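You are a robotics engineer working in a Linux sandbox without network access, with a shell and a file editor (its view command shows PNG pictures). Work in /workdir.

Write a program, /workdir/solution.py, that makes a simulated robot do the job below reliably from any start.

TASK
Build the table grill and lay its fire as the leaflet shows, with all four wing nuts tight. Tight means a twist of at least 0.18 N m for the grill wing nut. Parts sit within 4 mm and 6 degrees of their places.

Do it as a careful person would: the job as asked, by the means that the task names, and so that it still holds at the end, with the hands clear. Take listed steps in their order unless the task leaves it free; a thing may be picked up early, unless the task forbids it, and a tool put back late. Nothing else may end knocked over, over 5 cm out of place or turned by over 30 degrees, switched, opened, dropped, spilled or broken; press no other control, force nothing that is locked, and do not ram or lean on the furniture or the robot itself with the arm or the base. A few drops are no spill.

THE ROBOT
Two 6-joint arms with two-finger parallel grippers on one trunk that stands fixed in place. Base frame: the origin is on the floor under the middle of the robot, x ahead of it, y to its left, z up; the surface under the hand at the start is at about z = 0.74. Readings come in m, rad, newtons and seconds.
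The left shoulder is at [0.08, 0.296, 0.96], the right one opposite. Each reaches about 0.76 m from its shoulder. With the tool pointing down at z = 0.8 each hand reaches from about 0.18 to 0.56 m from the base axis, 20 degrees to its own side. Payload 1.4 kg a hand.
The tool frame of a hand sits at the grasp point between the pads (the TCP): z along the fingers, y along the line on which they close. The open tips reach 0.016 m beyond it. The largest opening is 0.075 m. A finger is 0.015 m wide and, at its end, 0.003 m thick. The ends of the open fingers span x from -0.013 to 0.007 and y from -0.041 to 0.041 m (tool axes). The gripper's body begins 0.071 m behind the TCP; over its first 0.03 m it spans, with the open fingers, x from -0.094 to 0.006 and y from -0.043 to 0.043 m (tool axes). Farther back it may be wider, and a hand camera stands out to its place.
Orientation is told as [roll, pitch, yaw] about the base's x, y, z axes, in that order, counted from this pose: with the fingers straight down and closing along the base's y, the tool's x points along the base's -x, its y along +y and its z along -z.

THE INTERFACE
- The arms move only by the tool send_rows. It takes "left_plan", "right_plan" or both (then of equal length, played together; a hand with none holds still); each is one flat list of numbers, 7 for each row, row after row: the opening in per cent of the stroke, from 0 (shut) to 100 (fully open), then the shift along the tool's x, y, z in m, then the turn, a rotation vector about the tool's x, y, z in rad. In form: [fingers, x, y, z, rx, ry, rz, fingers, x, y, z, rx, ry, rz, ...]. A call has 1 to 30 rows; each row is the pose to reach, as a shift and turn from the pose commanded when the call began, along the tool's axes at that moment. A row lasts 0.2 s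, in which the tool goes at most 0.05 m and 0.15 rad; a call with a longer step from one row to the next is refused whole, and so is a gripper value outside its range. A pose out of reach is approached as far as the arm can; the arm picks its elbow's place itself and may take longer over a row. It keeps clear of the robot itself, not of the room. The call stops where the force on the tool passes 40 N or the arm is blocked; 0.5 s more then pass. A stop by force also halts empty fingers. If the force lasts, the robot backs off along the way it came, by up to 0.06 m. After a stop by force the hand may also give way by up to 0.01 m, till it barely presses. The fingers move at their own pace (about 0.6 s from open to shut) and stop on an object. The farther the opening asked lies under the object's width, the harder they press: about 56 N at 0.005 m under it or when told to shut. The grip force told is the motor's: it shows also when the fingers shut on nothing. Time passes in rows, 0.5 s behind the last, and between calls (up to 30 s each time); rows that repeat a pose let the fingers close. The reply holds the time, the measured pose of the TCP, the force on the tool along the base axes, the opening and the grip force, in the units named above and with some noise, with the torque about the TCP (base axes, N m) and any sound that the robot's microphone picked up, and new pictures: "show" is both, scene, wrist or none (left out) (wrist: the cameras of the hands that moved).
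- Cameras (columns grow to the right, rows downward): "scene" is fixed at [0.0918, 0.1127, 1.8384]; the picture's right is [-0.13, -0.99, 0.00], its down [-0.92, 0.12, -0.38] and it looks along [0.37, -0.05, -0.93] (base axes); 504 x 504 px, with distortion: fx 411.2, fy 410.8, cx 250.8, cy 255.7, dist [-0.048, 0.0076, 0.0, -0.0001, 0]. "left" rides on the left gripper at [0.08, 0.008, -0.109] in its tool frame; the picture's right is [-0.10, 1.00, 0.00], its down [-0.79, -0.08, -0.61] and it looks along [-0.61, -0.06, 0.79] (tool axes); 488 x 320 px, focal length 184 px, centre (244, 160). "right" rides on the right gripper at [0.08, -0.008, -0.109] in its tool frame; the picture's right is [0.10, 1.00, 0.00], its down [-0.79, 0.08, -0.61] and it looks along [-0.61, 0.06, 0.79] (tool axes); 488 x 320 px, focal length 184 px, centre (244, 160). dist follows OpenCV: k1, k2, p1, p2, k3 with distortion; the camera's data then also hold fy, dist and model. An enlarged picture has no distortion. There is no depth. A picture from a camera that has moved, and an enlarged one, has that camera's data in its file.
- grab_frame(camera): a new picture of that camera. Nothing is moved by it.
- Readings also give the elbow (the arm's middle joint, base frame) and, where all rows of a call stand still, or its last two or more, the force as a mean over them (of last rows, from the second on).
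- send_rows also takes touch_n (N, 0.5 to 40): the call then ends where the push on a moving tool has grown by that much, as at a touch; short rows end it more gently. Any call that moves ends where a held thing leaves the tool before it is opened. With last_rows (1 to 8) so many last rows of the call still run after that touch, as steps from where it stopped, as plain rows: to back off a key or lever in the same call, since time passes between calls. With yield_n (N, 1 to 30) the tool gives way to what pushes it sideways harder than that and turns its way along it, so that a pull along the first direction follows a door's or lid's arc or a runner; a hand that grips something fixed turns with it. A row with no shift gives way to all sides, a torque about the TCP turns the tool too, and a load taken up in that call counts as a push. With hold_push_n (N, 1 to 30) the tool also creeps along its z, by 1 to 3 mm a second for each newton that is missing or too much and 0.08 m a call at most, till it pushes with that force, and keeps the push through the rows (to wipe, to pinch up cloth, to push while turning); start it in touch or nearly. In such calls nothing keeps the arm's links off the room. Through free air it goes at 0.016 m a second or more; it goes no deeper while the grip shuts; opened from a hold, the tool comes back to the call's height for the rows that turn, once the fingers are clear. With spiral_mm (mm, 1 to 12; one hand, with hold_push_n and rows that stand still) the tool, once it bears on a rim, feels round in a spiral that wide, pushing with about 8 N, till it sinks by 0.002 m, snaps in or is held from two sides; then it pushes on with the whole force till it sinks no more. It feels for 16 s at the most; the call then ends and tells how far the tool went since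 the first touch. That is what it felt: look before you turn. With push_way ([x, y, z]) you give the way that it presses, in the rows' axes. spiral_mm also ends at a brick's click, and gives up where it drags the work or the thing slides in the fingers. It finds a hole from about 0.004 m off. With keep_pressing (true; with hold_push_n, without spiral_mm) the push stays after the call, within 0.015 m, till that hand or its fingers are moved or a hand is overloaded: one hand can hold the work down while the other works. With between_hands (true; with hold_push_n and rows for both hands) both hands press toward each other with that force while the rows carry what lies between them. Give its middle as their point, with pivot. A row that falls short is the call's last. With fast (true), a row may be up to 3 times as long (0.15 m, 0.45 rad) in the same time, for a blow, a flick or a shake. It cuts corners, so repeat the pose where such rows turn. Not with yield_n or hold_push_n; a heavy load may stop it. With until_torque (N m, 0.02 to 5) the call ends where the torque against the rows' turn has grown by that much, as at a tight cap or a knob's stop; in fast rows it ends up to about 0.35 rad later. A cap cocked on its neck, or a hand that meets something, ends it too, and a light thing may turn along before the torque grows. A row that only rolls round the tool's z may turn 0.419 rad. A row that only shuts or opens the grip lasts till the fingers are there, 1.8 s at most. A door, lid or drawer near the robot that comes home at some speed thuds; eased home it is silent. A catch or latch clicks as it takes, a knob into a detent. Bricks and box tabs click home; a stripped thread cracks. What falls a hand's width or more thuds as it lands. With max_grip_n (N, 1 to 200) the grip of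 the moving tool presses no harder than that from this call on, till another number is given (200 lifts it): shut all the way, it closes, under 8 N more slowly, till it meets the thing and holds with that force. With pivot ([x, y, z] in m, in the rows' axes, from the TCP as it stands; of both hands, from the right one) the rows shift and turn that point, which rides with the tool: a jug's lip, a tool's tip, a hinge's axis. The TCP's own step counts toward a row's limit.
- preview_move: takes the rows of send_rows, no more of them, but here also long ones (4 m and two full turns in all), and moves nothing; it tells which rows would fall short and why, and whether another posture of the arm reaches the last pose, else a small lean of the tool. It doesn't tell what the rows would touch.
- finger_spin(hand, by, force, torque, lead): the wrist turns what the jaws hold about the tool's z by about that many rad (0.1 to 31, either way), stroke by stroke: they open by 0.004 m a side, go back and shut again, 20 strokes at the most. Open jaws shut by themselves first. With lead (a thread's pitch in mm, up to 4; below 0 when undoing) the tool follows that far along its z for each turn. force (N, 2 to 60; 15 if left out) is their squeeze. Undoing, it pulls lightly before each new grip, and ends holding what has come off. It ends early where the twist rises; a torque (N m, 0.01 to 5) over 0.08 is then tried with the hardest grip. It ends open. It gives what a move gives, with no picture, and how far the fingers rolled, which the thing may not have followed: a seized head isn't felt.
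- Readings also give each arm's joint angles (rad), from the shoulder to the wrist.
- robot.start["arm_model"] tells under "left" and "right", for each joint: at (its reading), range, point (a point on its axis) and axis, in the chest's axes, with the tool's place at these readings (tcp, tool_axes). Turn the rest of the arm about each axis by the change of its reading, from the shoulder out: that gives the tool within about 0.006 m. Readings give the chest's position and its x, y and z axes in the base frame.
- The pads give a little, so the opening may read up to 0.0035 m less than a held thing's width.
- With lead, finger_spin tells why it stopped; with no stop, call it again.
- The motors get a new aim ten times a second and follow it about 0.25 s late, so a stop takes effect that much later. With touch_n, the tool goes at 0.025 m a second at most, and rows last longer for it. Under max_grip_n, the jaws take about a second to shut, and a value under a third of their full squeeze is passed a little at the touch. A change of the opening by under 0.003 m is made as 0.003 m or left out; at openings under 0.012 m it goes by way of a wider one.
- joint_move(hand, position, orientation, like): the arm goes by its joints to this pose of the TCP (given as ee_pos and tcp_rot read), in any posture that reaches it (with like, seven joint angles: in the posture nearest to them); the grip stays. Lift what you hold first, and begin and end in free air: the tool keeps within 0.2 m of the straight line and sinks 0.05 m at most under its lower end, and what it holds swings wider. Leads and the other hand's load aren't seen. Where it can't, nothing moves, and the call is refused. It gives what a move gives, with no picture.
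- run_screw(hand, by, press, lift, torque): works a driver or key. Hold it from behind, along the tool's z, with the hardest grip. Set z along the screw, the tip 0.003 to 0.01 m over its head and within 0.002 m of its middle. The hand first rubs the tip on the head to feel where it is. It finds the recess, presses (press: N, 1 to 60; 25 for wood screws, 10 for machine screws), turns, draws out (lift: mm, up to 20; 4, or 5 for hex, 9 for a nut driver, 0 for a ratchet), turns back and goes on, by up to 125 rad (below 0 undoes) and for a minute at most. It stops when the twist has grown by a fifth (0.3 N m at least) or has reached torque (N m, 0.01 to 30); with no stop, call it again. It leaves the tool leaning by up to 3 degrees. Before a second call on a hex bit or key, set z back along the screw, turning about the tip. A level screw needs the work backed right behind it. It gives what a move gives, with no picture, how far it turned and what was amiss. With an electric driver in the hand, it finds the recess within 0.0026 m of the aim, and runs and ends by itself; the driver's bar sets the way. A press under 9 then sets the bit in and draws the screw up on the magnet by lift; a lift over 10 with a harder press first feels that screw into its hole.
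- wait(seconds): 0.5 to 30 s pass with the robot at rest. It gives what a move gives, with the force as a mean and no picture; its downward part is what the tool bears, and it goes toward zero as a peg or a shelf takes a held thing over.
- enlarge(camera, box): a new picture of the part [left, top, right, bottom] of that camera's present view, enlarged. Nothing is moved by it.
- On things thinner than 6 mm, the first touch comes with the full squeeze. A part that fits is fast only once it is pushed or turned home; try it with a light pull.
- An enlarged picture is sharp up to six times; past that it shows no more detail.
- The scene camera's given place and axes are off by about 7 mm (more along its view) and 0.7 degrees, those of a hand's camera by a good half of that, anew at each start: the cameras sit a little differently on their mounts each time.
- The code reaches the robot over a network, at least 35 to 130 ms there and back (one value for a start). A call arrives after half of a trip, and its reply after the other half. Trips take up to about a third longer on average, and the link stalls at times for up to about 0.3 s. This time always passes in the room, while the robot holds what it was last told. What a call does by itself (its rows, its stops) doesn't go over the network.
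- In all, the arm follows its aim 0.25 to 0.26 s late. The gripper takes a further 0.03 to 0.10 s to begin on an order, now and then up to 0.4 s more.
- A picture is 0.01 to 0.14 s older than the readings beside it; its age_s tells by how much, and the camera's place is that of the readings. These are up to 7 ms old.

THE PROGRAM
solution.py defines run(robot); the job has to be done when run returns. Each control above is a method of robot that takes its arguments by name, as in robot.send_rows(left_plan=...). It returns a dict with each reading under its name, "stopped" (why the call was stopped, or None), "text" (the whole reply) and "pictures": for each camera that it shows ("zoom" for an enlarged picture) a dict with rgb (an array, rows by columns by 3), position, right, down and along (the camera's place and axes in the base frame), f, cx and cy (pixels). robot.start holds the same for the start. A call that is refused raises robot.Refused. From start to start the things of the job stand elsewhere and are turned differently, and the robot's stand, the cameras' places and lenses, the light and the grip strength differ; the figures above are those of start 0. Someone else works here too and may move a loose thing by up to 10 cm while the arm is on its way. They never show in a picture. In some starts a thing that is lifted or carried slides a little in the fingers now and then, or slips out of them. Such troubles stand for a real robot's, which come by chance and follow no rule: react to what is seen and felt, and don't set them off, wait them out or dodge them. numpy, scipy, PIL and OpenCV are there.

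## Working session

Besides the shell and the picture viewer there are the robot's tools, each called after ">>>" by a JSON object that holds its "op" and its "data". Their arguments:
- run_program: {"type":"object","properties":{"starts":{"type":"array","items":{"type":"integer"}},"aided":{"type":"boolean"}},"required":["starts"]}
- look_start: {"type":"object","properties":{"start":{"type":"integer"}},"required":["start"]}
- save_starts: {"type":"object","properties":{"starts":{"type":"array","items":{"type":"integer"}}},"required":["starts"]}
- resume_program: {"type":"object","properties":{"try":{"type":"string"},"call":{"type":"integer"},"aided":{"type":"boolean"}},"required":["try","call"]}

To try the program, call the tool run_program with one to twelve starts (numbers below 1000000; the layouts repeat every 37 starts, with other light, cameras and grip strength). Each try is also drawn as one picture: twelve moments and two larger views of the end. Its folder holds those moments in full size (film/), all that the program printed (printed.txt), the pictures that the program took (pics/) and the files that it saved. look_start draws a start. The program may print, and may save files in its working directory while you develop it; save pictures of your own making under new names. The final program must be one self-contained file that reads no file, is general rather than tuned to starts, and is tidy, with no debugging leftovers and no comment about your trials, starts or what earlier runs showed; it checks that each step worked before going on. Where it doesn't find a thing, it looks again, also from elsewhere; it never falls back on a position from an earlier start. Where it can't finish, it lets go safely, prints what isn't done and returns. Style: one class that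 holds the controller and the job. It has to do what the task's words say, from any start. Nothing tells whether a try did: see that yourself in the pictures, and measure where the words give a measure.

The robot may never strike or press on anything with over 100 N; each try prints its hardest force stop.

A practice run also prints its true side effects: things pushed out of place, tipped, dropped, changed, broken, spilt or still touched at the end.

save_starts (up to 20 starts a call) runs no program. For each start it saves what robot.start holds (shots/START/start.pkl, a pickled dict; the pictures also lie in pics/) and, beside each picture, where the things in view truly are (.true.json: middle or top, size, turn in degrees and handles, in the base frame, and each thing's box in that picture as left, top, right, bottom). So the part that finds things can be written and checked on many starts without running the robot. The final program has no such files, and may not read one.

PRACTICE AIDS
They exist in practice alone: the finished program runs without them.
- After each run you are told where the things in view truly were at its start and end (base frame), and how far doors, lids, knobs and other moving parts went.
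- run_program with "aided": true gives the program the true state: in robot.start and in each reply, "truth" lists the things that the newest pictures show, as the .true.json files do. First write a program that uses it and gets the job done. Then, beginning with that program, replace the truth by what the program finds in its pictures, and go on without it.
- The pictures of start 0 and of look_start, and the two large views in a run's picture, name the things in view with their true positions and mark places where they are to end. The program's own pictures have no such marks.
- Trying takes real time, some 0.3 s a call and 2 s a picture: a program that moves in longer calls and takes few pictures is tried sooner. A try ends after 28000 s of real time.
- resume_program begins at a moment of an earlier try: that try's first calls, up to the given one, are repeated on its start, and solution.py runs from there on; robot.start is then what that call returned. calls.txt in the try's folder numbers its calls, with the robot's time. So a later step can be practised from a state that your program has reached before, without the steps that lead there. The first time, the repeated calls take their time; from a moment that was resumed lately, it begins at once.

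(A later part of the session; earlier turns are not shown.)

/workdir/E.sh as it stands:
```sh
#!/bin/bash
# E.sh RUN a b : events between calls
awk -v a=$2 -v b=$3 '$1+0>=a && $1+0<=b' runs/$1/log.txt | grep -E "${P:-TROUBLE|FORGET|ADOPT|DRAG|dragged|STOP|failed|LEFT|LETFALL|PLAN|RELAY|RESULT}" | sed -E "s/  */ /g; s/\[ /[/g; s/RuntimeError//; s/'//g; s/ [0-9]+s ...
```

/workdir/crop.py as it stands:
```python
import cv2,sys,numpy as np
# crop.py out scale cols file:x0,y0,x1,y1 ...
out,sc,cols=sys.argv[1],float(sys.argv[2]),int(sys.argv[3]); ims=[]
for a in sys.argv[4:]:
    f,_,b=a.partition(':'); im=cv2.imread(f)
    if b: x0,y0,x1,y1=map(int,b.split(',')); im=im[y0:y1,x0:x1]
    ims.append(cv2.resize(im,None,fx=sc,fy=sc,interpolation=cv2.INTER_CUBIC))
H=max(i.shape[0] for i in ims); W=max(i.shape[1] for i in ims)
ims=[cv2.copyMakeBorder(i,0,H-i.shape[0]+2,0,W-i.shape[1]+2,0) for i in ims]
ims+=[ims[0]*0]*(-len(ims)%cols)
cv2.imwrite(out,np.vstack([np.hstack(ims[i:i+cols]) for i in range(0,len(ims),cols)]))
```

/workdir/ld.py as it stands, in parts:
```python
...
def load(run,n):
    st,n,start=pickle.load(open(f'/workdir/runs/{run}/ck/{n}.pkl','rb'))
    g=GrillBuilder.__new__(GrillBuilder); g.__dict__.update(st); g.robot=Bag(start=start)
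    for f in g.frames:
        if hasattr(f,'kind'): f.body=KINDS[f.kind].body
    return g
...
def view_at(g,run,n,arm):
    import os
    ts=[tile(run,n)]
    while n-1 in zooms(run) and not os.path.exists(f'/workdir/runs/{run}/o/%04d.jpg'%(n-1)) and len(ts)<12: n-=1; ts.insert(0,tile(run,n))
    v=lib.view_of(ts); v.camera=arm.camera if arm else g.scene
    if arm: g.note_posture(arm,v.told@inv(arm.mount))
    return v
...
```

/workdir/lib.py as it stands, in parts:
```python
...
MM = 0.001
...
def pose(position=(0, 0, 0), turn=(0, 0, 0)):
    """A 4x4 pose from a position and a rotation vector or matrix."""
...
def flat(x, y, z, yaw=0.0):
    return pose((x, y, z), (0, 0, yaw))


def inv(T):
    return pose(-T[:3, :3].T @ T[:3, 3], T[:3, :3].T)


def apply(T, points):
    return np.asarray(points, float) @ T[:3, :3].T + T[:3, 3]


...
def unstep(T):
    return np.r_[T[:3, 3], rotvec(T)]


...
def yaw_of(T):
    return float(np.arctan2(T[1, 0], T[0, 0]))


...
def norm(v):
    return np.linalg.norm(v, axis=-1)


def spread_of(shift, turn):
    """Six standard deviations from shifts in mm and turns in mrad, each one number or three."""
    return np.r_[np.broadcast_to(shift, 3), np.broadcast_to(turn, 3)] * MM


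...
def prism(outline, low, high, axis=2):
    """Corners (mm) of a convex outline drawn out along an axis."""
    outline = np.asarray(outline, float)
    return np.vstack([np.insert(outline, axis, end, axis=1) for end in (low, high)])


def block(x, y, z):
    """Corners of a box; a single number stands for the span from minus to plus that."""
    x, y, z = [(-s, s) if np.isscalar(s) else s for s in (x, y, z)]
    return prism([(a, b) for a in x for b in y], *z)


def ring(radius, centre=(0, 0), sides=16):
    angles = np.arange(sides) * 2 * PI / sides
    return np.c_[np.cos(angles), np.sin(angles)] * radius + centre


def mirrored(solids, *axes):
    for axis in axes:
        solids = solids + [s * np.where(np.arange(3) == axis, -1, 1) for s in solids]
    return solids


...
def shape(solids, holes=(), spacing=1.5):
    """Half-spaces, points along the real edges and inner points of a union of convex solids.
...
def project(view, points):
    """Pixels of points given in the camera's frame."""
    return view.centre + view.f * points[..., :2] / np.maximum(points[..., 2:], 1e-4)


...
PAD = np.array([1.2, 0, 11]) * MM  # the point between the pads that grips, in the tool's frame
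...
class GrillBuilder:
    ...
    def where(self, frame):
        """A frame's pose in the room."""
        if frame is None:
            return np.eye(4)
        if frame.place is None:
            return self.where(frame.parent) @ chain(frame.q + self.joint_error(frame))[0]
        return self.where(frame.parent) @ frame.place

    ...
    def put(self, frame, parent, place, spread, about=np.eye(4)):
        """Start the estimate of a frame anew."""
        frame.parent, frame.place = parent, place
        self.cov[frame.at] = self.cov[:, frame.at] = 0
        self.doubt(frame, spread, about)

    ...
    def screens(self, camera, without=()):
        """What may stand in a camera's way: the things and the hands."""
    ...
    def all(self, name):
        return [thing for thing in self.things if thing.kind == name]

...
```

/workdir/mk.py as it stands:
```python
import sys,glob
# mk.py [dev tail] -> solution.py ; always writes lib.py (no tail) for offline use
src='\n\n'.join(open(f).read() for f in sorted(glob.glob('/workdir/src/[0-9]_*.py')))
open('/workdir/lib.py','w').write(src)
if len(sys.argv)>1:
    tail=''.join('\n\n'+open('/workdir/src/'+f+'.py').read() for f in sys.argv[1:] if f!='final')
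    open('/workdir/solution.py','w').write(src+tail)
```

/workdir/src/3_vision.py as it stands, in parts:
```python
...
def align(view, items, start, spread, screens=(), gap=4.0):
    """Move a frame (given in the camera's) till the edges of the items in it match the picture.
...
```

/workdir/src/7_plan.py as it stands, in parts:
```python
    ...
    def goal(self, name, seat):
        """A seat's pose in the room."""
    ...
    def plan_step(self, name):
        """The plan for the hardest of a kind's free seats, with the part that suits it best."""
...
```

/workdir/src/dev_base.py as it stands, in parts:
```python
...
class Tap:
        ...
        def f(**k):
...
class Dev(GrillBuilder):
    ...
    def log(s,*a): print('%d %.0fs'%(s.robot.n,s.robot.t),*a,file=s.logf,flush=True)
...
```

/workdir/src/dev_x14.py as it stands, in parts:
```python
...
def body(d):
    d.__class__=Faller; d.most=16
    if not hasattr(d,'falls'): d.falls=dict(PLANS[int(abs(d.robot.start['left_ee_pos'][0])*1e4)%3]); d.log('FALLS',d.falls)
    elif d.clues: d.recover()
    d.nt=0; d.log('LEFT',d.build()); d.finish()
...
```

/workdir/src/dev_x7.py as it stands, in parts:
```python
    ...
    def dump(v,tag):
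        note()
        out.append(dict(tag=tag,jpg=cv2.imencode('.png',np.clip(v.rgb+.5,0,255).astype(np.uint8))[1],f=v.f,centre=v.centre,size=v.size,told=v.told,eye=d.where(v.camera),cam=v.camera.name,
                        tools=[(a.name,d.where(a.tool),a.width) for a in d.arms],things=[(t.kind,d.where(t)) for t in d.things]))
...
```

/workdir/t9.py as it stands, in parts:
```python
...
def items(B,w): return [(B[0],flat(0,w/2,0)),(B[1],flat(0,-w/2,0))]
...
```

```bash
cd /workdir && P='see p|lower|held' N=30 W=100 ./E.sh 060_start33 30 117; P='PLAN|lower|held|RESULT|RELAY' N=9 ./E.sh 060_start33 500 700; ls runs/060_start33/o | awk -F. '$1>=80 && $1<=117' | tr '\n' ' '; python3 crop.py /tmp/a.png 1.3 2 runs/060_start33/o/0094.jpg runs/060_start33/o/0116.jpg
```

```text
32 see plate 10 0.73 1273 [-2.6 1.2 -0.4 5.1 5.6 -1.8] m1.2
47 see plate 10 0.78 785 [-0.3 0.1 -0.2 0.2 0.2 0. ] m0.0
51 see plate 10 0.79 1064 [0. -0. -0. -0.2 0.6 -0.4] m0.1
58 see plate 10 0.78 692 [0. 0.2 0.1 1. -3. 0.5] m0.4
82 see pan 15 0.74 438 [-0. -0. 0. 0.1 0.5 -0. ] m0.1
85 see pan 15 0.73 486 [0.1 -0.6 0.4 0.3 -0.8 -1. ] m0.8
88 see pan 15 0.70 498 [-0.4 1.2 0.5 0.6 -1.9 3.4] m1.4
94 see pan 15 0.71 438 [0.5 -0.8 -0.2 -7. -0.8 -0.7] m1.2
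94 held [-0.3 -0.6 -0.4 6.9 -0.7 0.9] w2.2
100 see pan 15 0.73 438 [0. -0.1 0.3 -7.1 -0.8 -0.6] m0.2
100 see plate 10 0.85 361 [-2.2 -1. 0.8 -2.5 10 -4.4] m1.5
106 see pan 15 0.72 440 [-0.1 -0. 0. -0.2 0.6 0.2] m0.2
106 see plate 10 0.76 452 [-0.4 -0.6 0.5 -2.4 0.4 0.2] m0.4
111 see pan 15 0.72 440 [-0. -0.1 0.1 -0.8 0.8 0.6] m0.5
111 see plate 10 0.82 456 [0.1 -0.5 0.2 -1.4 0.4 0.4] m0.6
116 see pan 15 0.74 441 [-0.1 -0. -0.1 -0.4 5.9 0.5] m0.3
116 see plate 10 0.82 455 [0.9 -0.4 -0.4 0.1 -0.4 2.3] m1.3
116 lower [0. 0. -4.8] -> [-0.6 0.4 5.2 4. -1.3 0.4] F7 
511 lower [-1.1 0.6 -4.8] -> [-2.1 0.8 8.3 -1.1 -0.7 4.7] F9 
527 lower [-0.1 -0.4 -0.8] -> [-1.2 -0.3 3.3 -2.2 0.1 1.7] F5 
537 lower [1.2 0. -4.8] -> [0.7 -0.1 3.5 -2.3 -7.3 1.2] F6 
538 RELAY to [340 360 740] 0 up 1.00
546 PLAN pan 15 left cost 0.5 seat [0. 0.] pad [0. -39 12] tilt -7 L 0.00 from [341 358]
561 held [-0.9 -0.5 -0.4 5.7 6.3 2.3] w2.2
583 lower [0. 0. -4.8] -> [1.6 -0.4 5.1 0.2 -5.1 0.7] F6 
599 lower [-0.9 0.3 -3.9] -> [-1.2 0.3 1.3 1.6 2.2 0.4] F6 
606 RESULT [0.2 1.3 -0.2 -5.7 0.8 -0.6] 
0082.jpg 0085.jpg 0088.jpg 0094.jpg 0100.jpg 0106.jpg 0111.jpg 0116.jpg 
```

View /tmp/a.png

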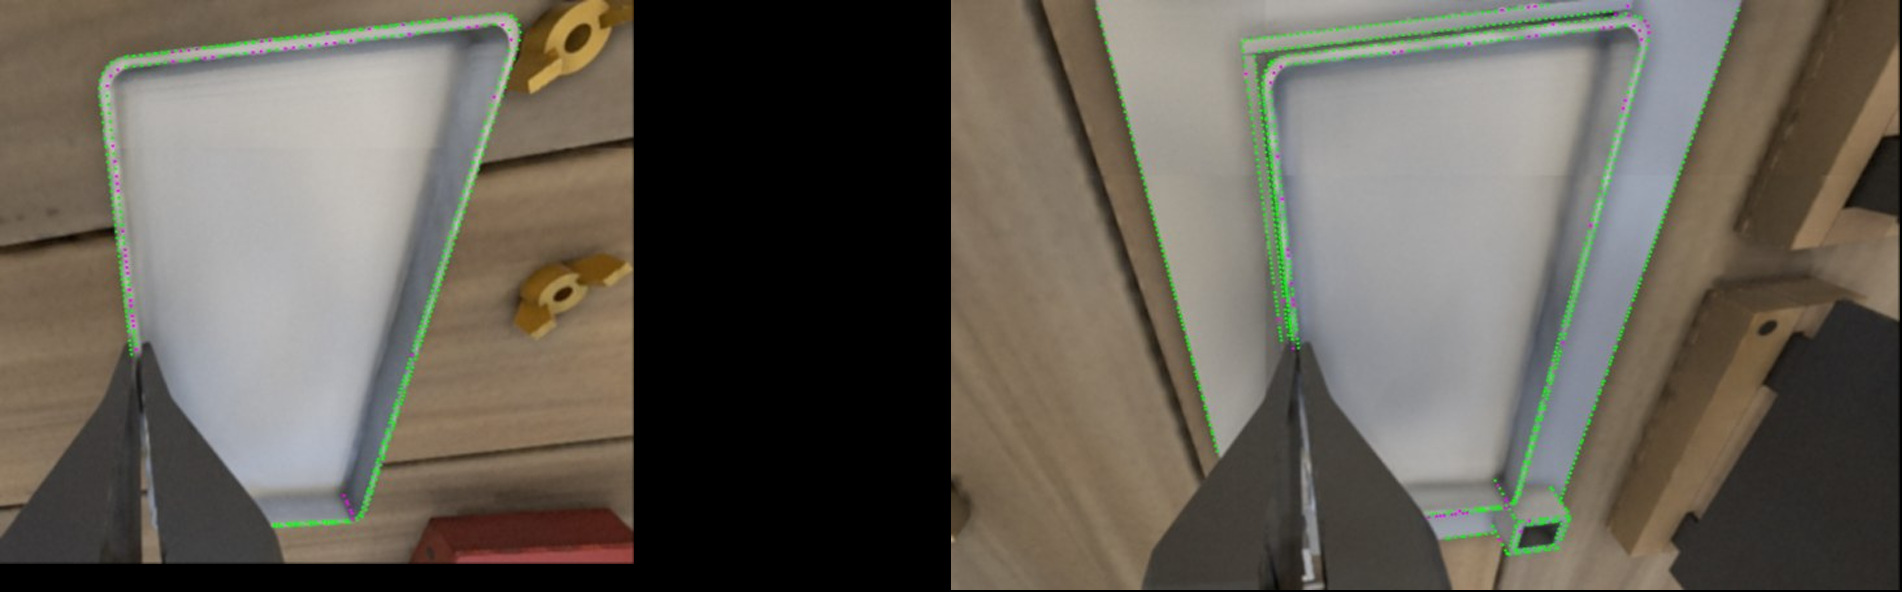

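```bash
cd /workdir && cat > t62.py <<'E'
import sys,glob,re
kind=sys.argv[1]
for r in sorted(sum([glob.glob(f'runs/{x}_*') for x in sys.argv[2:]],[])):
    on=False; S=''
    for l in open(r+'/log.txt'):
        if ' PLAN ' in l: on=f'PLAN {kind}' in l
        if on and ' held ' in l: S+=' |'+l.split()[-1]
        if on and ' lower ' in l:
            v=[float(x) for x in l.split('->')[1].split(']')[0].replace('[','').split()]; S+=' %.1f'%v[2]
    print(r[5:].replace('_start',':'),S[:150])
E
python3 t62.py pan 059 060
```

```text
059:11  |w2.0 0.3
059:12  |w2.0 -0.1
059:13  |w2.2 -0.0
059:15  |w2.2 0.4
059:17  |w2.2 -0.0
059:4  |w2.2 -0.7
059:5  |w2.2 -0.1
059:9  |w2.2 -0.1
060:25  |w2.1 -0.0
060:26  |w2.2 0.5
060:27  |w2.1 0.9
060:28  |w2.0 -0.0
060:29  |w2.2 0.1
060:30  |w2.0 -0.5
060:31  |w2.2 4.6 4.4 0.8
060:32  |w2.1 1.6 1.6 1.3
060:33  |w2.2 5.2 8.1 5.2 5.4 5.4 5.1 8.2 8.0 10.0 5.4 5.5 5.1 5.7 5.4 5.5 5.1 5.0 5.3 4.7 4.8 4.7 4.5 4.2 4.2 4.4 3.8 4.0 8.3 3.3 3.5 |w2.2 5.1 1.3
060:34  |w2.2 0.3
060:35  |w2.2 -0.4
060:36  |w2.0 -0.2
```

```bash
cd /workdir && cat > t61.py <<'E'
from ld import *
out=[]
for run,n in (('060_start33',116),('060_start33',599),('060_start33',223)):
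    g=load(run,77); a=g.arms[0]; v=view_at(g,run,n,a)
    im=np.clip(v.rgb,0,255).astype(np.uint8)[...,::-1]; print(im.shape); cv2.imwrite('/tmp/p%d.png'%n,im)
E
python3 t61.py; python3 crop.py /tmp/a.png 1.8 3 /tmp/p116.png:100,0,460,450 /tmp/p599.png:100,0,460,450 /tmp/p223.png:100,0,460,450; P='see (left|right|plate)' N=18 W=100 ./E.sh 060_start33 0 77
```

```text
(454, 730, 3)
(454, 716, 3)
(454, 713, 3)
8 see plate 10 0.72 475 [-3.6 -1.3 -3.3 3.1 0.1 -0.2] m0.5
12 see left tool 0.59 167 [-0. 0. -0. -1.6 -0.7 0.8] m0.3
14 see left tool 0.40 202 [0. -0. 0. 0.2 -2.9 -0. ] m0.5
16 see left tool 0.54 199 [0.1 -0. -0.1 -1. -2.3 0.1] m0.6
22 see plate 10 0.81 698 [0.3 -0.2 0.4 2.6 -0.9 0.1] m0.1
28 see plate 10 0.74 908 [-0.1 -0.1 0. 0.2 -0.4 0.4] m0.0
32 see plate 10 0.73 1273 [-2.6 1.2 -0.4 5.1 5.6 -1.8] m1.2
37 see right tool 0.58 176 [-0.5 1.1 -3.6 -0.5 -1. 1.1] m1.1
39 see right tool 0.54 200 [0. 0.1 0. 2.1 -2.1 0.2] m0.6
41 see right tool 0.54 204 [-0.1 0. 0.1 0.2 -0.8 0.7] m0.3
47 see plate 10 0.78 785 [-0.3 0.1 -0.2 0.2 0.2 0. ] m0.0
51 see plate 10 0.79 1064 [0. -0. -0. -0.2 0.6 -0.4] m0.1
58 see plate 10 0.78 692 [0. 0.2 0.1 1. -3. 0.5] m0.4
```

View /tmp/a.png

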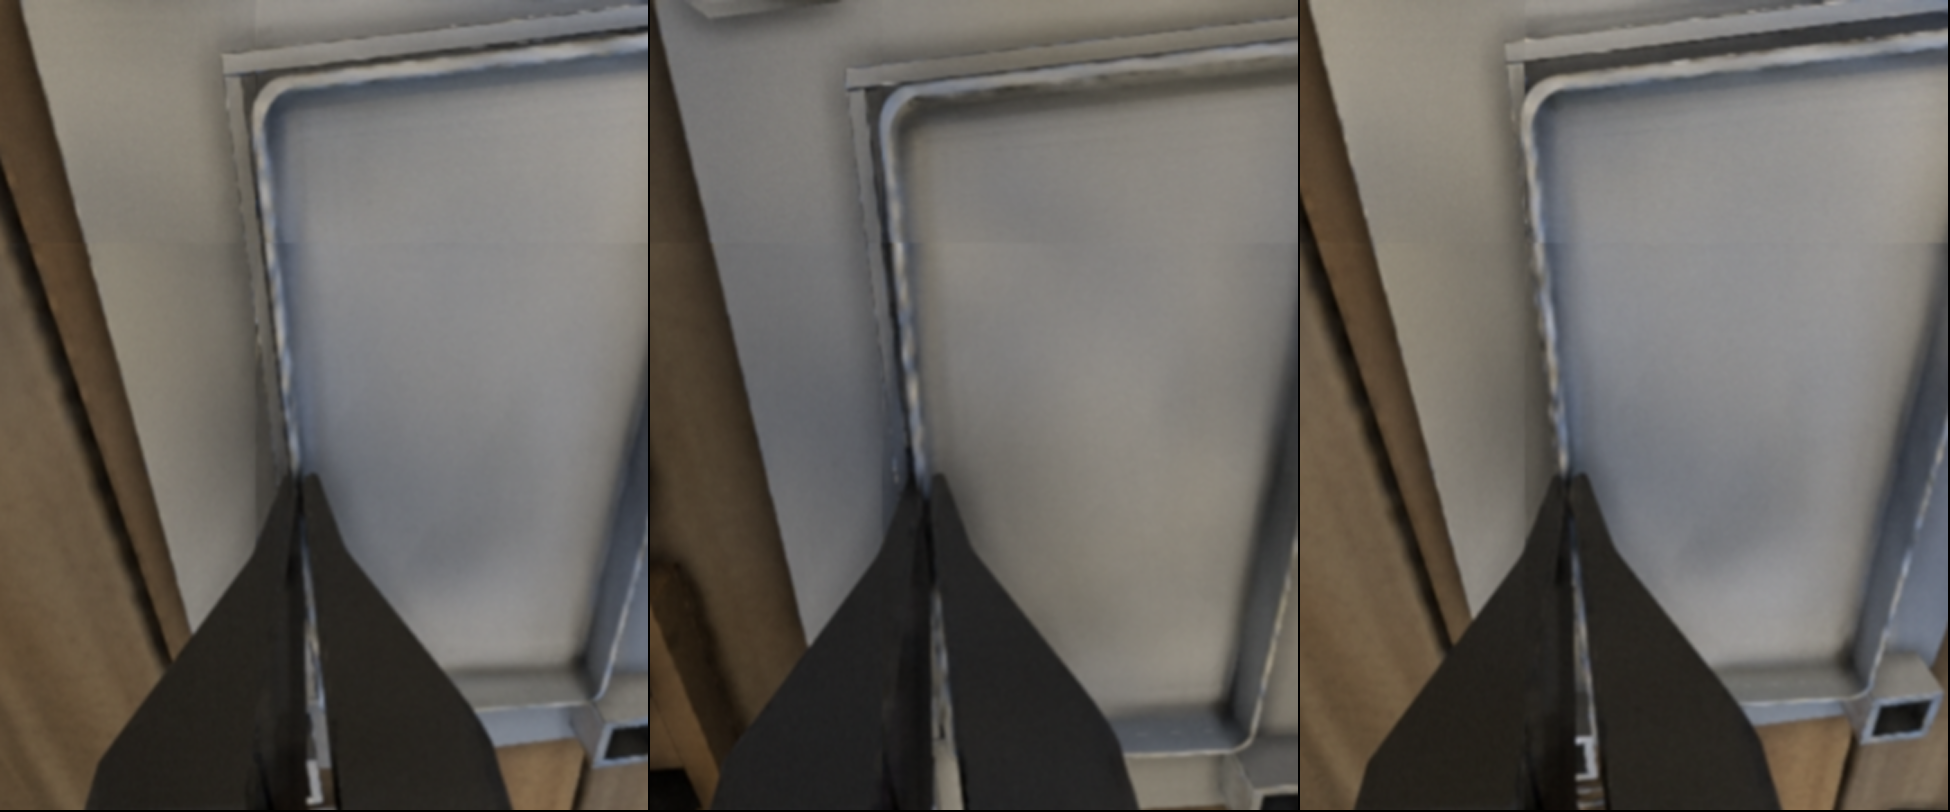

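```bash
cd /workdir && cat > t61.py <<'E'
from ld import *
import re
ims=[]
for run in ('060_start33','060_start31','060_start26','060_start29'):
    n=[int(l.split()[0]) for l in open(f'runs/{run}/log.txt') if 'DONE pan' in l][0]
    g=load(run,n); pan=g.all('pan')[0]; a=[a for a in g.arms if not a.parked][0]; v=view_at(g,run,n,a)
    T=inv(g.where(a.camera))@g.where(g.plate)@flat(*pan.place[:2,3],.006,yaw_of(pan.place)); eye=inv(T)[:3,3]*1000; print(run,n,eye)
    row=[]
    for sx,sy in ((1,1),(1,-1),(-1,1),(-1,-1)):
        X,Y=np.meshgrid(np.arange(62,82,.05)*sx,np.arange(30,46,.05)*sy)
        P=np.c_[X.ravel(),Y.ravel(),np.full(X.size,15.)]*MM
        uv=project(v,apply(T,P)).reshape(*X.shape,2).astype(np.float32)
        im=cv2.remap(v.rgb.astype(np.float32),uv[...,0],uv[...,1],cv2.INTER_CUBIC); im=(255*(im.clip(0,255)/255)**.8).astype(np.uint8)[...,::-1].copy()
        for x in (73.5,75): cv2.line(im,(int((x-62)*20),0),(int((x-62)*20),40),(0,0,255))
        for y in (38.5,40): cv2.line(im,(0,int((y-30)*20)),(40,int((y-30)*20)),(0,0,255))
        row.append(im)
    ims.append(np.hstack(row))
cv2.imwrite('/tmp/a.png',np.vstack(ims))
E
python3 t61.py
```

```text
060_start33 606 [-61.  -29.  172.4]
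060_start31 194 [-84.8  48.5 173.2]
060_start26 115 [-81.  -30.  178.1]
060_start29 112 [-83.6 -34.1 177.5]
```

View /tmp/a.png

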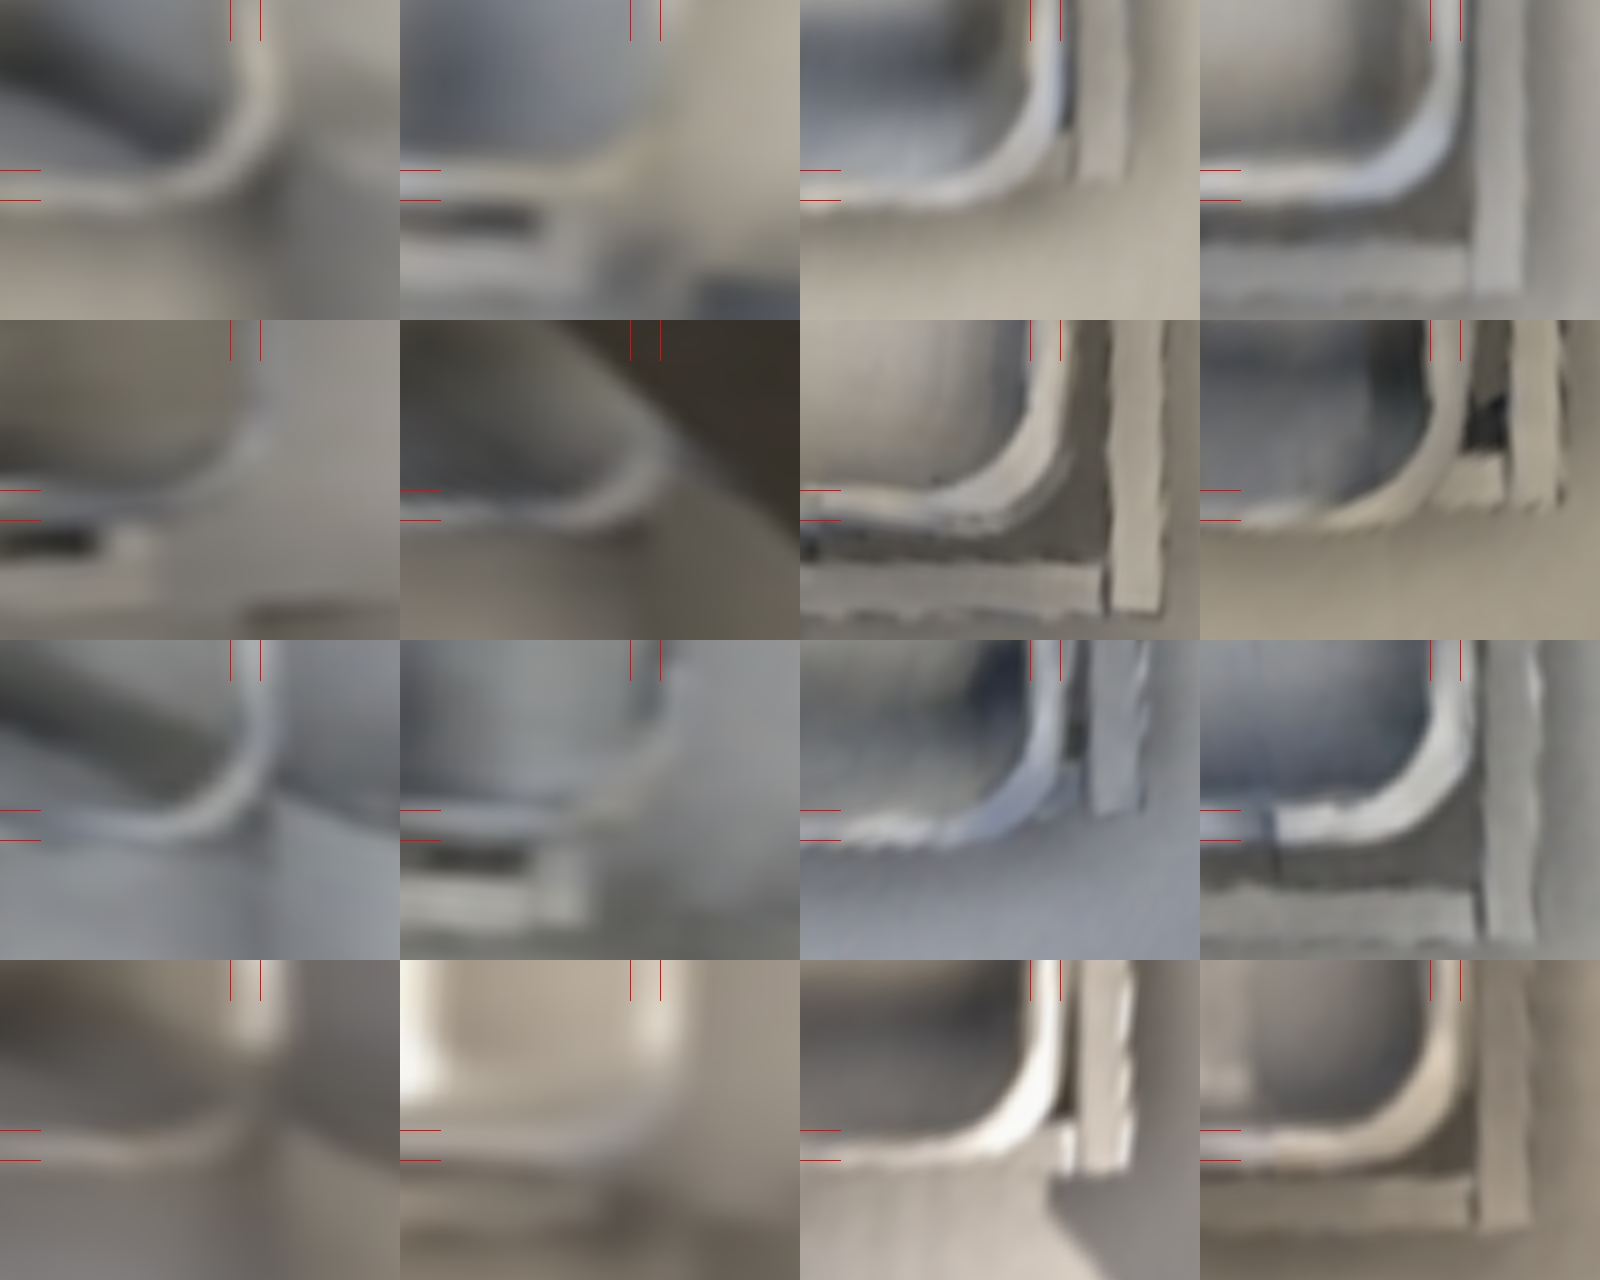

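```bash
cd /workdir && sed -n '/^def align/,/^def exposure/p' src/3_vision.py | head -90; cat > t61.py <<'E'
from ld import *
run='060_start33'
for n in (116,154,238,599):
    g=load(run,77); a=g.arms[0]; p=g.plan_step('pan'); v=view_at(g,run,n,a); a.width=.002; a.parked=False; g.arms[1].parked=True
    if n==599: p.hold=p.hold@pose(PAD,(0,.13,0))@pose(-PAD)
    pan=p.part; g.put(pan,a.tool,inv(p.hold),spread_of(2,30)); eye=g.where(a.camera)
    T=inv(eye)@g.where(pan)
    for k in range(3): f=align(v,[(pan.body,np.eye(4))],T,np.diag(spread_of(3,30)),g.screens(a.camera,[pan,g.plate])); T=f.T
    print(n,'pan',unstep(p.hold@inv(g.where(a.tool))@eye@T)*1000,'%.2f'%f.score); pan.place=inv(g.where(a.tool))@eye@T
    for dz in (0,2.5,5):
        U=T@flat(0,0,-dz*MM)@inv(p.seat)
        for k in range(3): f=align(v,[(g.plate.body,np.eye(4))],U,np.diag(spread_of(3,20)),g.screens(a.camera,[g.plate])); U=f.T
        print('  ',dz,unstep(inv(U@p.seat)@T)*1000,'%.2f'%f.score,len(f.points))
E
python3 t61.py
```

```text
def align(view, items, start, spread, screens=(), gap=4.0):
    """Move a frame (given in the camera's) till the edges of the items in it match the picture.

    Items are (body, pose in the frame); spread (6 x 6) maps unit normal numbers to likely steps of the frame.
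    """
    T, moved = start, np.zeros(6)
    for widths in (None, (2.5, 2, 1.5, 1.5, 1.2, 1.2), (1.2, 1, 0.8, 0.8, 0.8)):
        points, tangent = [], []
        for i, (body, place) in enumerate(items):
            others = [(b, T @ p, -0.00015) for j, (b, p) in enumerate(items) if j != i]
            index = visible_edges(view, body, T @ place, [*others, *screens], gap)
            points.append(apply(place, body.points[index]))
            tangent.append(body.tangent[index] @ place[:3, :3].T)
        points, tangent = np.vstack(points), np.vstack(tangent)
        if len(points) < 12:
            return Bag(T=start, score=0.0, points=points[:0], fits=points[:0, 0], moved=moved * 0)
        if widths is None:
            moved = coarse_step(view, points, tangent, T, spread)
        else:
            strength, slope = edge_profiles(view, points, tangent, T, 7)
            (offset, merit), slope = peaks_of(strength), slope @ spread
            moved, fits, information = refine((offset + (slope @ moved)[:, None], merit), slope, moved, widths)
        T = start @ step(spread @ moved)
    return Bag(T=T, score=float(fits.mean()), points=points, fits=fits, moved=moved, information=information)


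# ---------------------------------------------------------------- finding things on the table

WORK_AREA = np.array([(0.13, -0.62), (0.84, 0.74)])
SWEEP = np.array([(0.6, -0.1), (0.6, -0.36), (0.42, -0.36), (0.25, -0.36), (0.25, -0.1), (0.42, -0.1),
                  (0.42, 0.18), (0.25, 0.18), (0.25, 0.46), (0.42, 0.46), (0.6, 0.46), (0.6, 0.18)])
LEVELS = np.arange(0.008, 0.09, 0.016)  # at which a part that has fallen on other things is looked for
LODGED = spread_of((4, 4, 6), 150)
LOOKALIKES = {"bowl": [flat(0, 0, 0, PI)], "leg stand": [flat(x, 0, 0) for x in (0.044, -0.044)],
              "leaflet": [flat(0, y, 0) for y in (0.045, -0.045, 0.09, -0.09)]}


def tint_of(rgb):
    level = np.log(np.maximum(rgb, 0) + 4)
    return np.stack([level[..., 0] - level[..., 1], level[..., 1] - level[..., 2], level[..., 1]], -1)


def layer(view, eye, picture, z, area, cell):
    """The picture as it falls on a level plane, with rows along x and columns along y."""
    lens = np.array([[view.f, 0, view.centre[0]], [0, view.f, view.centre[1]], [0, 0, 1]])
    plane = np.array([[0, cell, area[0, 0]], [cell, 0, area[0, 1]], [0, 0, z], [0, 0, 1]])
    size = ((area[1] - area[0]) / cell).astype(int)[::-1]
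    return cv2.warpPerspective(picture, lens @ inv(eye)[:3] @ plane, size.tolist(),
                               flags=cv2.INTER_LINEAR | cv2.WARP_INVERSE_MAP, borderValue=(np.nan,) * 3)


def table_tint(view, eye, mask):
    """The usual tint of the wood that a view shows beside the masked pixels."""
    rgb = np.where(mask[..., None], np.nan, view.rgb)
    tints = tint_of(layer(view, eye, rgb, TABLE, np.array([(0.22, -0.5), (0.7, 0.6)]), 0.004))
    tints = tints[(tints[..., :2].min(2) > 0.05) & (tints[..., 0] < 0.6)]
    return np.median(tints, 0) if len(tints) else np.zeros(3)


def likeness(tints, colour):
    """How well tints, less that of the table, agree with a colour (0 to 1)."""
    return np.nan_to_num(np.exp(-0.5 * (((tints - colour[0]) / colour[1]) ** 2).sum(-1))).astype(np.float32)


def edge_field(tints):
    """Edges as complex numbers: the angle is twice that of the edge, the size up to 1."""
    tints = tints * np.float32((2, 2, 1))
    slope = cv2.Sobel(tints, -1, 0, 1, scale=0.125) + 1j * cv2.Sobel(tints, -1, 1, 0, scale=0.125)
    slope = np.nan_to_num(slope)
    square, power = -(slope ** 2).sum(2), (abs(slope) ** 2).sum(2)
    real, imaginary, power = [cv2.GaussianBlur(m, (0, 0), 0.6) for m in (square.real, square.imag, power)]
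    return ((real + 1j * imaginary) / (power + 0.06 ** 2)).astype(np.complex64)


def outline(view, points):
    return cv2.convexHull(project(view, points).clip(-1e4, 1e4).astype(np.int32))


def covered(view, screens):
    """The pixels that the screens cover, or that are blank."""
    mask = np.uint8(view.rgb.max(2) < 1)
    for body, place, _ in screens:
        for corners in body.solids:
            seen = apply(place, corners)
            front, back = seen[seen[:, 2] > 0.02], seen[seen[:, 2] <= 0.02, None]
            cuts = front + (back - front) * (front[:, 2:] - 0.02) / (front - back)[..., 2:]
            if len(front):
                cv2.fillConvexPoly(mask, outline(view, np.r_[front, cuts.reshape(-1, 3)]), 1)
    return cv2.dilate(mask, np.ones((5, 5))) > 0

116 pan [  0.5  -1.1  -7.2 -28.8 -23.6  -2. ] 0.71
   0 [-0.3  0.1  3.3 56.2  2.8 -0.9] 0.83 455
   2.5 [-0.3  0.1  3.3 56.2  2.9 -0.9] 0.83 455
   5 [-0.3  0.1  3.3 56.2  2.8 -0.9] 0.83 455
154 pan [ -1.   -2.2  -5.9 -14.5 -25.3  -0.3] 0.67
   0 [-1.1  1.2  5.  80.1  7.1  1.7] 0.83 403
   2.5 [-1.1  1.2  5.  80.1  7.3  1.8] 0.83 402
   5 [-1.1  1.2  5.  80.2  7.3  1.8] 0.83 402
238 pan [  0.   -1.2  -7.1 -32.3   7.3  -1.1] 0.66
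   0 [-3.   1.8  3.8 61.8 -2.3 -0.8] 0.76 420
   2.5 [-0.6  2.   3.6 60.5  3.5  2. ] 0.81 454
   5 [-0.6  2.   3.6 60.5  3.5  2. ] 0.81 454
599 pan [  1.   -0.8   0.1 -10.    1.2  -2. ] 0.73
   0 [ 0.3  1.1  1.4  2.2 -0.5  0.3] 0.82 450
   2.5 [ 0.3  1.1  1.4  2.2 -0.5  0.3] 0.82 450
   5 [ 0.3  1.1  1.4  2.2 -0.6  0.3] 0.82 450
```

```bash
cd /workdir && cat > t63.py <<'E'
from ld import *
import glob,os
if not os.path.exists('/tmp/pan.pkl'):
  D=[]
  for r in sorted(glob.glob('runs/059_*')+glob.glob('runs/060_*')):
    run=r[5:]; L=open(r+'/log.txt').readlines()
    n0=[int(l.split()[0]) for l in L if 'PLAN pan' in l][0]; n=[int(l.split()[0]) for l in L if ' lower ' in l][0]
    g=load(run,n0); p=g.plan_step('pan'); a=p.arm; v=view_at(g,run,n,a); a.width=.002
    for b in g.arms: b.parked=b is not a
    pan=p.part; g.put(pan,a.tool,inv(p.hold),spread_of(2,30)); eye=g.where(a.camera); T=inv(eye)@g.where(pan)
    U=T@inv(p.seat)
    for k in range(3): f=align(v,[(g.plate.body,np.eye(4))],U,np.diag(spread_of(3,20)),g.screens(a.camera,[g.plate])); U=f.T
    v.camera=None; D.append((run,v,T,U@p.seat,g.screens(a.camera,g.things)))
  pickle.dump(D,open('/tmp/pan.pkl','wb'))
D=pickle.load(open('/tmp/pan.pkl','rb'))
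print('nominal',np.array([unstep(inv(U)@T)[2]*1000 for _,v,T,U,s in D]))
def model(ro,ri,top,low=0):
    R=[[(70 + r, 0), *ring(r, (70, 35), 12)[:4], (0, 35 + r)] for r in (ro, ri)]
    return shape([block(73.5, 38.5, (0, 2))] + mirrored([prism([rim[k + i] for rim in R for i in (0, 1)], low, top) for k in range(5)], 0, 1),(),1.5)
for par in eval(sys.argv[1]):
    b=model(*par); E=[];S=[]
    for run,v,T,U,s in D:
        for k in range(2): f=align(v,[(b,np.eye(4))],T,np.diag(spread_of(3,30)),s); T=f.T
        E.append(unstep(inv(U)@T)*1000); S.append(f.score)
    E=np.array(E); print(par,'%.3f'%np.mean(S),'med',np.median(E,0)[2],'rms',np.sqrt((E**2).mean(0)),'max',abs(E[:,2]).max().round(1))
E
timeout 550 python3 t63.py "[(5,3.5,16),(5,3,16),(5,2.5,16),(5.4,3.1,16),(5.5,3.5,16),(5.5,2.7,16),(5.4,3.1,15),(5,2.8,15),(5.8,3.4,15),(6,3.5,16)]" | cut -c1-170
```

```text
nominal [-0.8  0.1 -0.3  0.6 -1.2 -0.3  0.1  0.5  0.1  7.2  1.8 -0.2  0.1 -1.3  5.   1.  -2.3 -0.1 -1.4 -1.8]
(5, 3.5, 16) 0.718 med 0.5197669334248284 rms [ 1.1  1.   2.5 26.4  6.2  3. ] max 8.6
(5, 3, 16) 0.615 med 1.295143245825761 rms [ 2.1  1.4  2.5 24.  11.3  3.6] max 5.8
(5, 2.5, 16) 0.576 med 1.1740080450355213 rms [ 3.4  1.5  3.1 26.1 20.   2.4] max 6.8
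(5.4, 3.1, 16) 0.601 med 0.22741322436269085 rms [ 2.8  1.3  2.2 26.  14.   2.2] max 5.1
(5.5, 3.5, 16) 0.625 med -0.27125203353799143 rms [ 1.4  1.1  2.2 27.4 12.7  5. ] max 7.4
(5.5, 2.7, 16) 0.569 med 0.6257583070042594 rms [ 1.8  1.7  1.9 28.4 18.2  3. ] max 5.2
(5.4, 3.1, 15) 0.597 med 1.4841954987555028 rms [ 3.1  1.3  2.7 24.2 15.9  2.6] max 5.9
(5, 2.8, 15) 0.596 med 1.979863265947193 rms [ 3.3  1.5  2.9 28.8 15.6  3.5] max 7.2
(5.8, 3.4, 15) 0.601 med 0.8007843507994022 rms [ 2.7  1.5  2.6 22.9 15.6  2.3] max 6.8
(6, 3.5, 16) 0.588 med 0.26893791211023144 rms [ 2.5  1.4  2.4 20.4 17.4  3.1] max 7.4
```

```bash
cd /workdir && unset P; n=$(grep -m1 TROUBLE runs/060_start25/log.txt | cut -d' ' -f1); N=34 W=110 ./E.sh 060_start25 $((n-15)) 3000; echo; n=$(grep -m1 "DRAG lig" runs/060_start27/log.txt | cut -d' ' -f1); N=24 W=120 ./E.sh 060_start27 $n 3000
```

```text
1139 RESULT [0.5 1.2 -0.9 3.2 -4.5 -4. ] 
1139 PLAN log 27 right cost 2.6 seat table pad [0. 0. 15] tilt -23 L 0.00 from [260 -269]
1149 FORGET log 27 [263 -270 782]
1149 TROUBLE log (the log slipped out of the fingers) [take, take, withdraw, move, move, drive, send, send, ca
1158 ADOPT log [267 -272 740] up 1.00 
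1164 ADOPT log [267 -273 741] up 1.00 
1164 PLAN log 37 right cost 2.0 seat table pad [0. 0. 14] tilt -0 L 0.00 from [267 -273]
1170 FORGET log 37 [266 -272 740]
1170 TROUBLE log (the log is not where it was) [take, take, approach]
1178 ADOPT log [266 -273 740] up 1.00 
1184 ADOPT log [266 -272 740] up 1.00 
1184 PLAN log 39 right cost 4.0 seat table pad [0. 0. 14] tilt -0 L 0.00 from [266 -272]
1189 FORGET log 39 [266 -272 740]
1189 TROUBLE log (the log is not where it was) [take, take, approach]
1197 ADOPT log [267 -272 740] up 1.00 
1203 ADOPT log [266 -272 742] up 1.00 
1203 PLAN log 41 right cost 4.4 seat table pad [0. 0. 15] tilt -23 L 0.00 from [266 -271]
1213 RELAY to [420 -60 740] -90 up 1.00
1220 PLAN log 41 left cost 1.1 seat [52 0.] pad [0. 0. 15] tilt 15 L 0.00 from [421 -58]
1284 set_in failed (the log does not go home)
1326 RESULT [1.2 1.9 1.4 3. 3.8 -8.3] 
1326 DRAG log 25 right [705 -246] by [-73 -30] at [5.3 34 29] lean 40 p 4
1345 ADOPT log [630 -277 739] up 1.00 
1351 ADOPT log [630 -274 738] up 1.00 
1351 dragged [(array([-74.7, -28]), -1)]
1351 PLAN log 43 right cost 4.0 seat table pad [0. 0. 15] tilt -30 L 0.00 from [630 -274]
1361 RELAY to [420 -60 740] 90 up 1.00
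1369 PLAN log 43 left cost 0.8 seat [0. 0.] pad [0. 0. 15] tilt 15 L 0.00 from [422 -54]
1373 FORGET log 43 [422 -54 740]
1373 TROUBLE log (the log is not where it was) [mount, take, take, approach]
1382 ADOPT log [421 -29 740] up 1.00 
1389 ADOPT log [422 -30 739] up 1.00 
1389 PLAN log 45 left cost 1.2 seat [0. 0.] pad [0. 0. 15] tilt 8 L 0.00 from [422 -29]
1438 RESULT [-0.3 -0. 1.3 -1.9 -1.4 -9.9] 

1695 RESULT [2.5 -2.9 0.4 -1.3 -1.1 9.4] 
1695 DRAG lighter 32 right [650 -105] by [15 -37] at [-6.7 16 31] lean 23 p 3
1712 ADOPT lighter [654 -106 739] up 1.00 
1712 dragged [(array([3.4, -1.2]), -0)]
1712 TROUBLE lighter (the lighter does not follow the fingers) [drag, drag]
1714 DRAG lighter 36 right [653 -106] by [-7.7 -18] at [9.8 13 33] lean 34 p 2
1717 FORGET lighter 36 [653 -106 740]
1717 dragged []
1717 TROUBLE lighter (the lighter is not where it was) [drag, drag, approach]
1725 ADOPT lighter [654 -106 739] up 1.00 
1725 DRAG lighter 37 right [654 -106] by [15 -37] at [-9.9 15 31] lean 23 p 3
1741 ADOPT lighter [654 -106 739] up 1.00 
1741 dragged [(array([0.1, -0.2]), 0)]
1741 TROUBLE lighter (the lighter does not follow the fingers) [drag, drag]
1743 DRAG lighter 38 right [654 -106] by [-7.7 -18] at [9.8 13 33] lean 34 p 2
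1771 ADOPT lighter [637 -165 748] up 0.00 
1793 ADOPT lighter [646 -139 749] up -0.00 
1793 dragged [(array([-8.9, -33]), -5)]
1793 PLAN lighter 40 right cost 6.3 seat table pad [-0.6 2.3 25] tilt 37 L 0.00 from [645 -139]
1806 RELAY to [340 0. 740] 30 up 0.96
1813 PLAN lighter 40 right cost 0.1 seat [-26 0.] pad [0. 0. 24] tilt 0 L 0.00 from [340 -1.4]
1850 RESULT [3.8 -0.2 0.3 -0.3 -0.5 -3. ] 
1854 PLAN rack 13 right cost 0.0 seat [0. 0.] pad [68 0. 18] tilt 0 L 0.00 from [411 -281]
1894 RESULT [-0.5 2.3 -0.3 -1.1 4.1 -3.2] 
```

```bash
cd /workdir && cat > t64.py <<'E'
from ld import *
import glob
R={}
for r in sorted(sum([glob.glob(f'runs/{x}_*') for x in sys.argv[1:]],[])):
    n=max(int(f.split('/')[-1][:-4]) for f in glob.glob(r+'/ck/*.pkl')); g=load(r[5:],n)
    for t in g.things:
        if t.seat is not None:
            c=t.body.box.mean(0); e=[norm((apply(inv(G)@g.where(t),c)-c)[:2])*1000 for G in (g.goal(t.kind,t.seat),g.where(g.plate)@t.seat)]
            R.setdefault(t.kind,[]).append(e)
for k,v in R.items(): print(k,len(v),np.percentile(v,[50,90,100],axis=0).T.ravel())
E
python3 t64.py 059 060; P='PLAN|lower|held|failed|RESULT|TROUBLE|sitting' N=22 W=100 ./E.sh 060_start25 1220 1326;  n=$(grep "TROUBLE lighter" runs/060_start25/log.txt | cut -d' ' -f1);  P='lower|failed|RESULT|TROUBLE|sitting|see lighter' N=12 W=100 ./E.sh 060_start25 $((n-22)) $n;  n=$(grep "TROUBLE log" runs/060_start35/log.txt | cut -d' ' -f1);  P='lower|failed|RESULT|TROUBLE|sitting|see log' N=12 W=100 ./E.sh 060_start35 $((n-22)) $n; python3 crop.py /tmp/a.png 1 3 runs/060_start25/o/1164.jpg runs/060_start25/o/1170.jpg runs/060_start25/o/1189.jpg
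```

```text
bowl 20 [0.8 1.2 1.5 0.8 1.4 1.8]
grate 19 [1.  1.8 2.  0.9 1.9 2.7]
pan 20 [0.8 1.4 2.  0.8 1.4 2. ]
shield 19 [0.6 2.4 2.7 1.1 2.8 3.6]
leg 80 [0.4 0.8 1.8 0.4 0.8 1.8]
handle 40 [0.7 1.2 1.8 0.8 1.3 2.2]
log 57 [1.3 2.  2.6 1.6 2.8 3. ]
nut 79 [0.6 1.5 2.8 0.7 1.5 2.4]
lighter 38 [1.1 2.  2.7 1.7 2.8 3.7]
rack 19 [0.9 1.4 1.9 1.  1.9 2.3]
1220 PLAN log 41 left cost 1.1 seat [52 0.] pad [0. 0. 15] tilt 15 L 0.00 from [421 -58]
1231 held [0.1 0.7 -4.1 -17 -5.6 -11] w49.3
1253 lower [0. 0. 1.] -> [1.4 -0.8 2.5 -5.1 -1.1 0.6] F1 
1269 lower [-0.9 0.5 1. ] -> [1.8 -0.9 3.9 -4.6 0.8 -0.8] F2 
1279 lower [-2.1 1.1 1. ] -> [0.9 0.7 4.3 -6.2 -7.1 1.1] F2 
1284 lower [-0. -0. -2.] -> [3.7 -1.1 2. -9. -9.2 1.3] F1 
1284 set_in failed (the log does not go home)
1306 lower [0. 0. 1.] -> [1. 0.3 2.6 -1.2 2.7 -0.2] F1 
1311 lower [-0. -0. -2.] -> [1.6 -0.2 2.2 -2.1 0.9 -0.4] F3 
1316 lower [-0. -0. -7.] -> [1.9 -0.2 2.2 -2.8 -0.2 0.2] F6 
1321 lower [-0. -0. -14] -> [2.1 -0.4 2.1 -1.8 -1.9 3.9] F9 
1326 sitting [(log, 0.74, True)]
1326 RESULT [1.2 1.9 1.4 3. 3.8 -8.3] 
1556 see lighter 32 0.75 39 [-0. -0.1 0.2 -0.1 -0.5 0. ] m0.3
1556 lower [-3. 2.1 2. ] -> [1.3 -0.4 6.5 -5. -4. 3.6] F1 
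1559 see lighter 32 0.84 31 [-0.1 -0.1 0.2 -0. -0.7 -0.1] m0.2
1559 lower [-0. -0. -2.] -> [2.9 -1.3 0.4 -4.6 -4.3 1.9] F2 
1564 see lighter 32 0.82 48 [-0.1 0.2 0.7 -2.7 -0.1 0.1] m0.5
1564 sitting [(lighter, 0.82, False)]
1568 see lighter 32 0.61 48 [-0. 0.1 0. -0.5 -0.7 -0.1] m0.2
1568 sitting [(lighter, 0.61, False)]
1572 see lighter 32 0.58 39 [0. 0.1 0.2 -0.5 -0. -0.4] m0.2
1572 sitting [(lighter, 0.58, False)]
1572 TROUBLE lighter (the lighter does not sit in its place) [mount, leave, leave, inspect]
1245 see log 26 0.66 148 [0.2 -0.1 0.1 0.8 -9.2 0.5] m0.8
1245 lower [-0. -0. -2.] -> [2.8 -0. 2. -13 -12 -0.5] F4 
1250 see log 26 0.65 149 [0.2 -0.1 0. 1.4 -8.9 1.6] m0.8
1250 lower [-0. -0. -7.] -> [3.2 -0.1 2. -10 -18 4.8] F4 
1257 see log 26 0.63 110 [0.5 0. 1.2 0.2 1.1 -2.6] m1.0
1257 sitting [(log, 0.63, False)]
1261 see log 26 0.63 120 [0.3 -0. -0.2 0. 0.7 1.5] m0.5
1261 sitting [(log, 0.63, False)]
1265 see log 26 0.67 97 [0.1 0.1 0.1 0.2 -0.1 0.5] m0.2
1265 sitting [(log, 0.67, False)]
1265 TROUBLE log (the log does not sit in its place) [mount, leave, leave, inspect]
```

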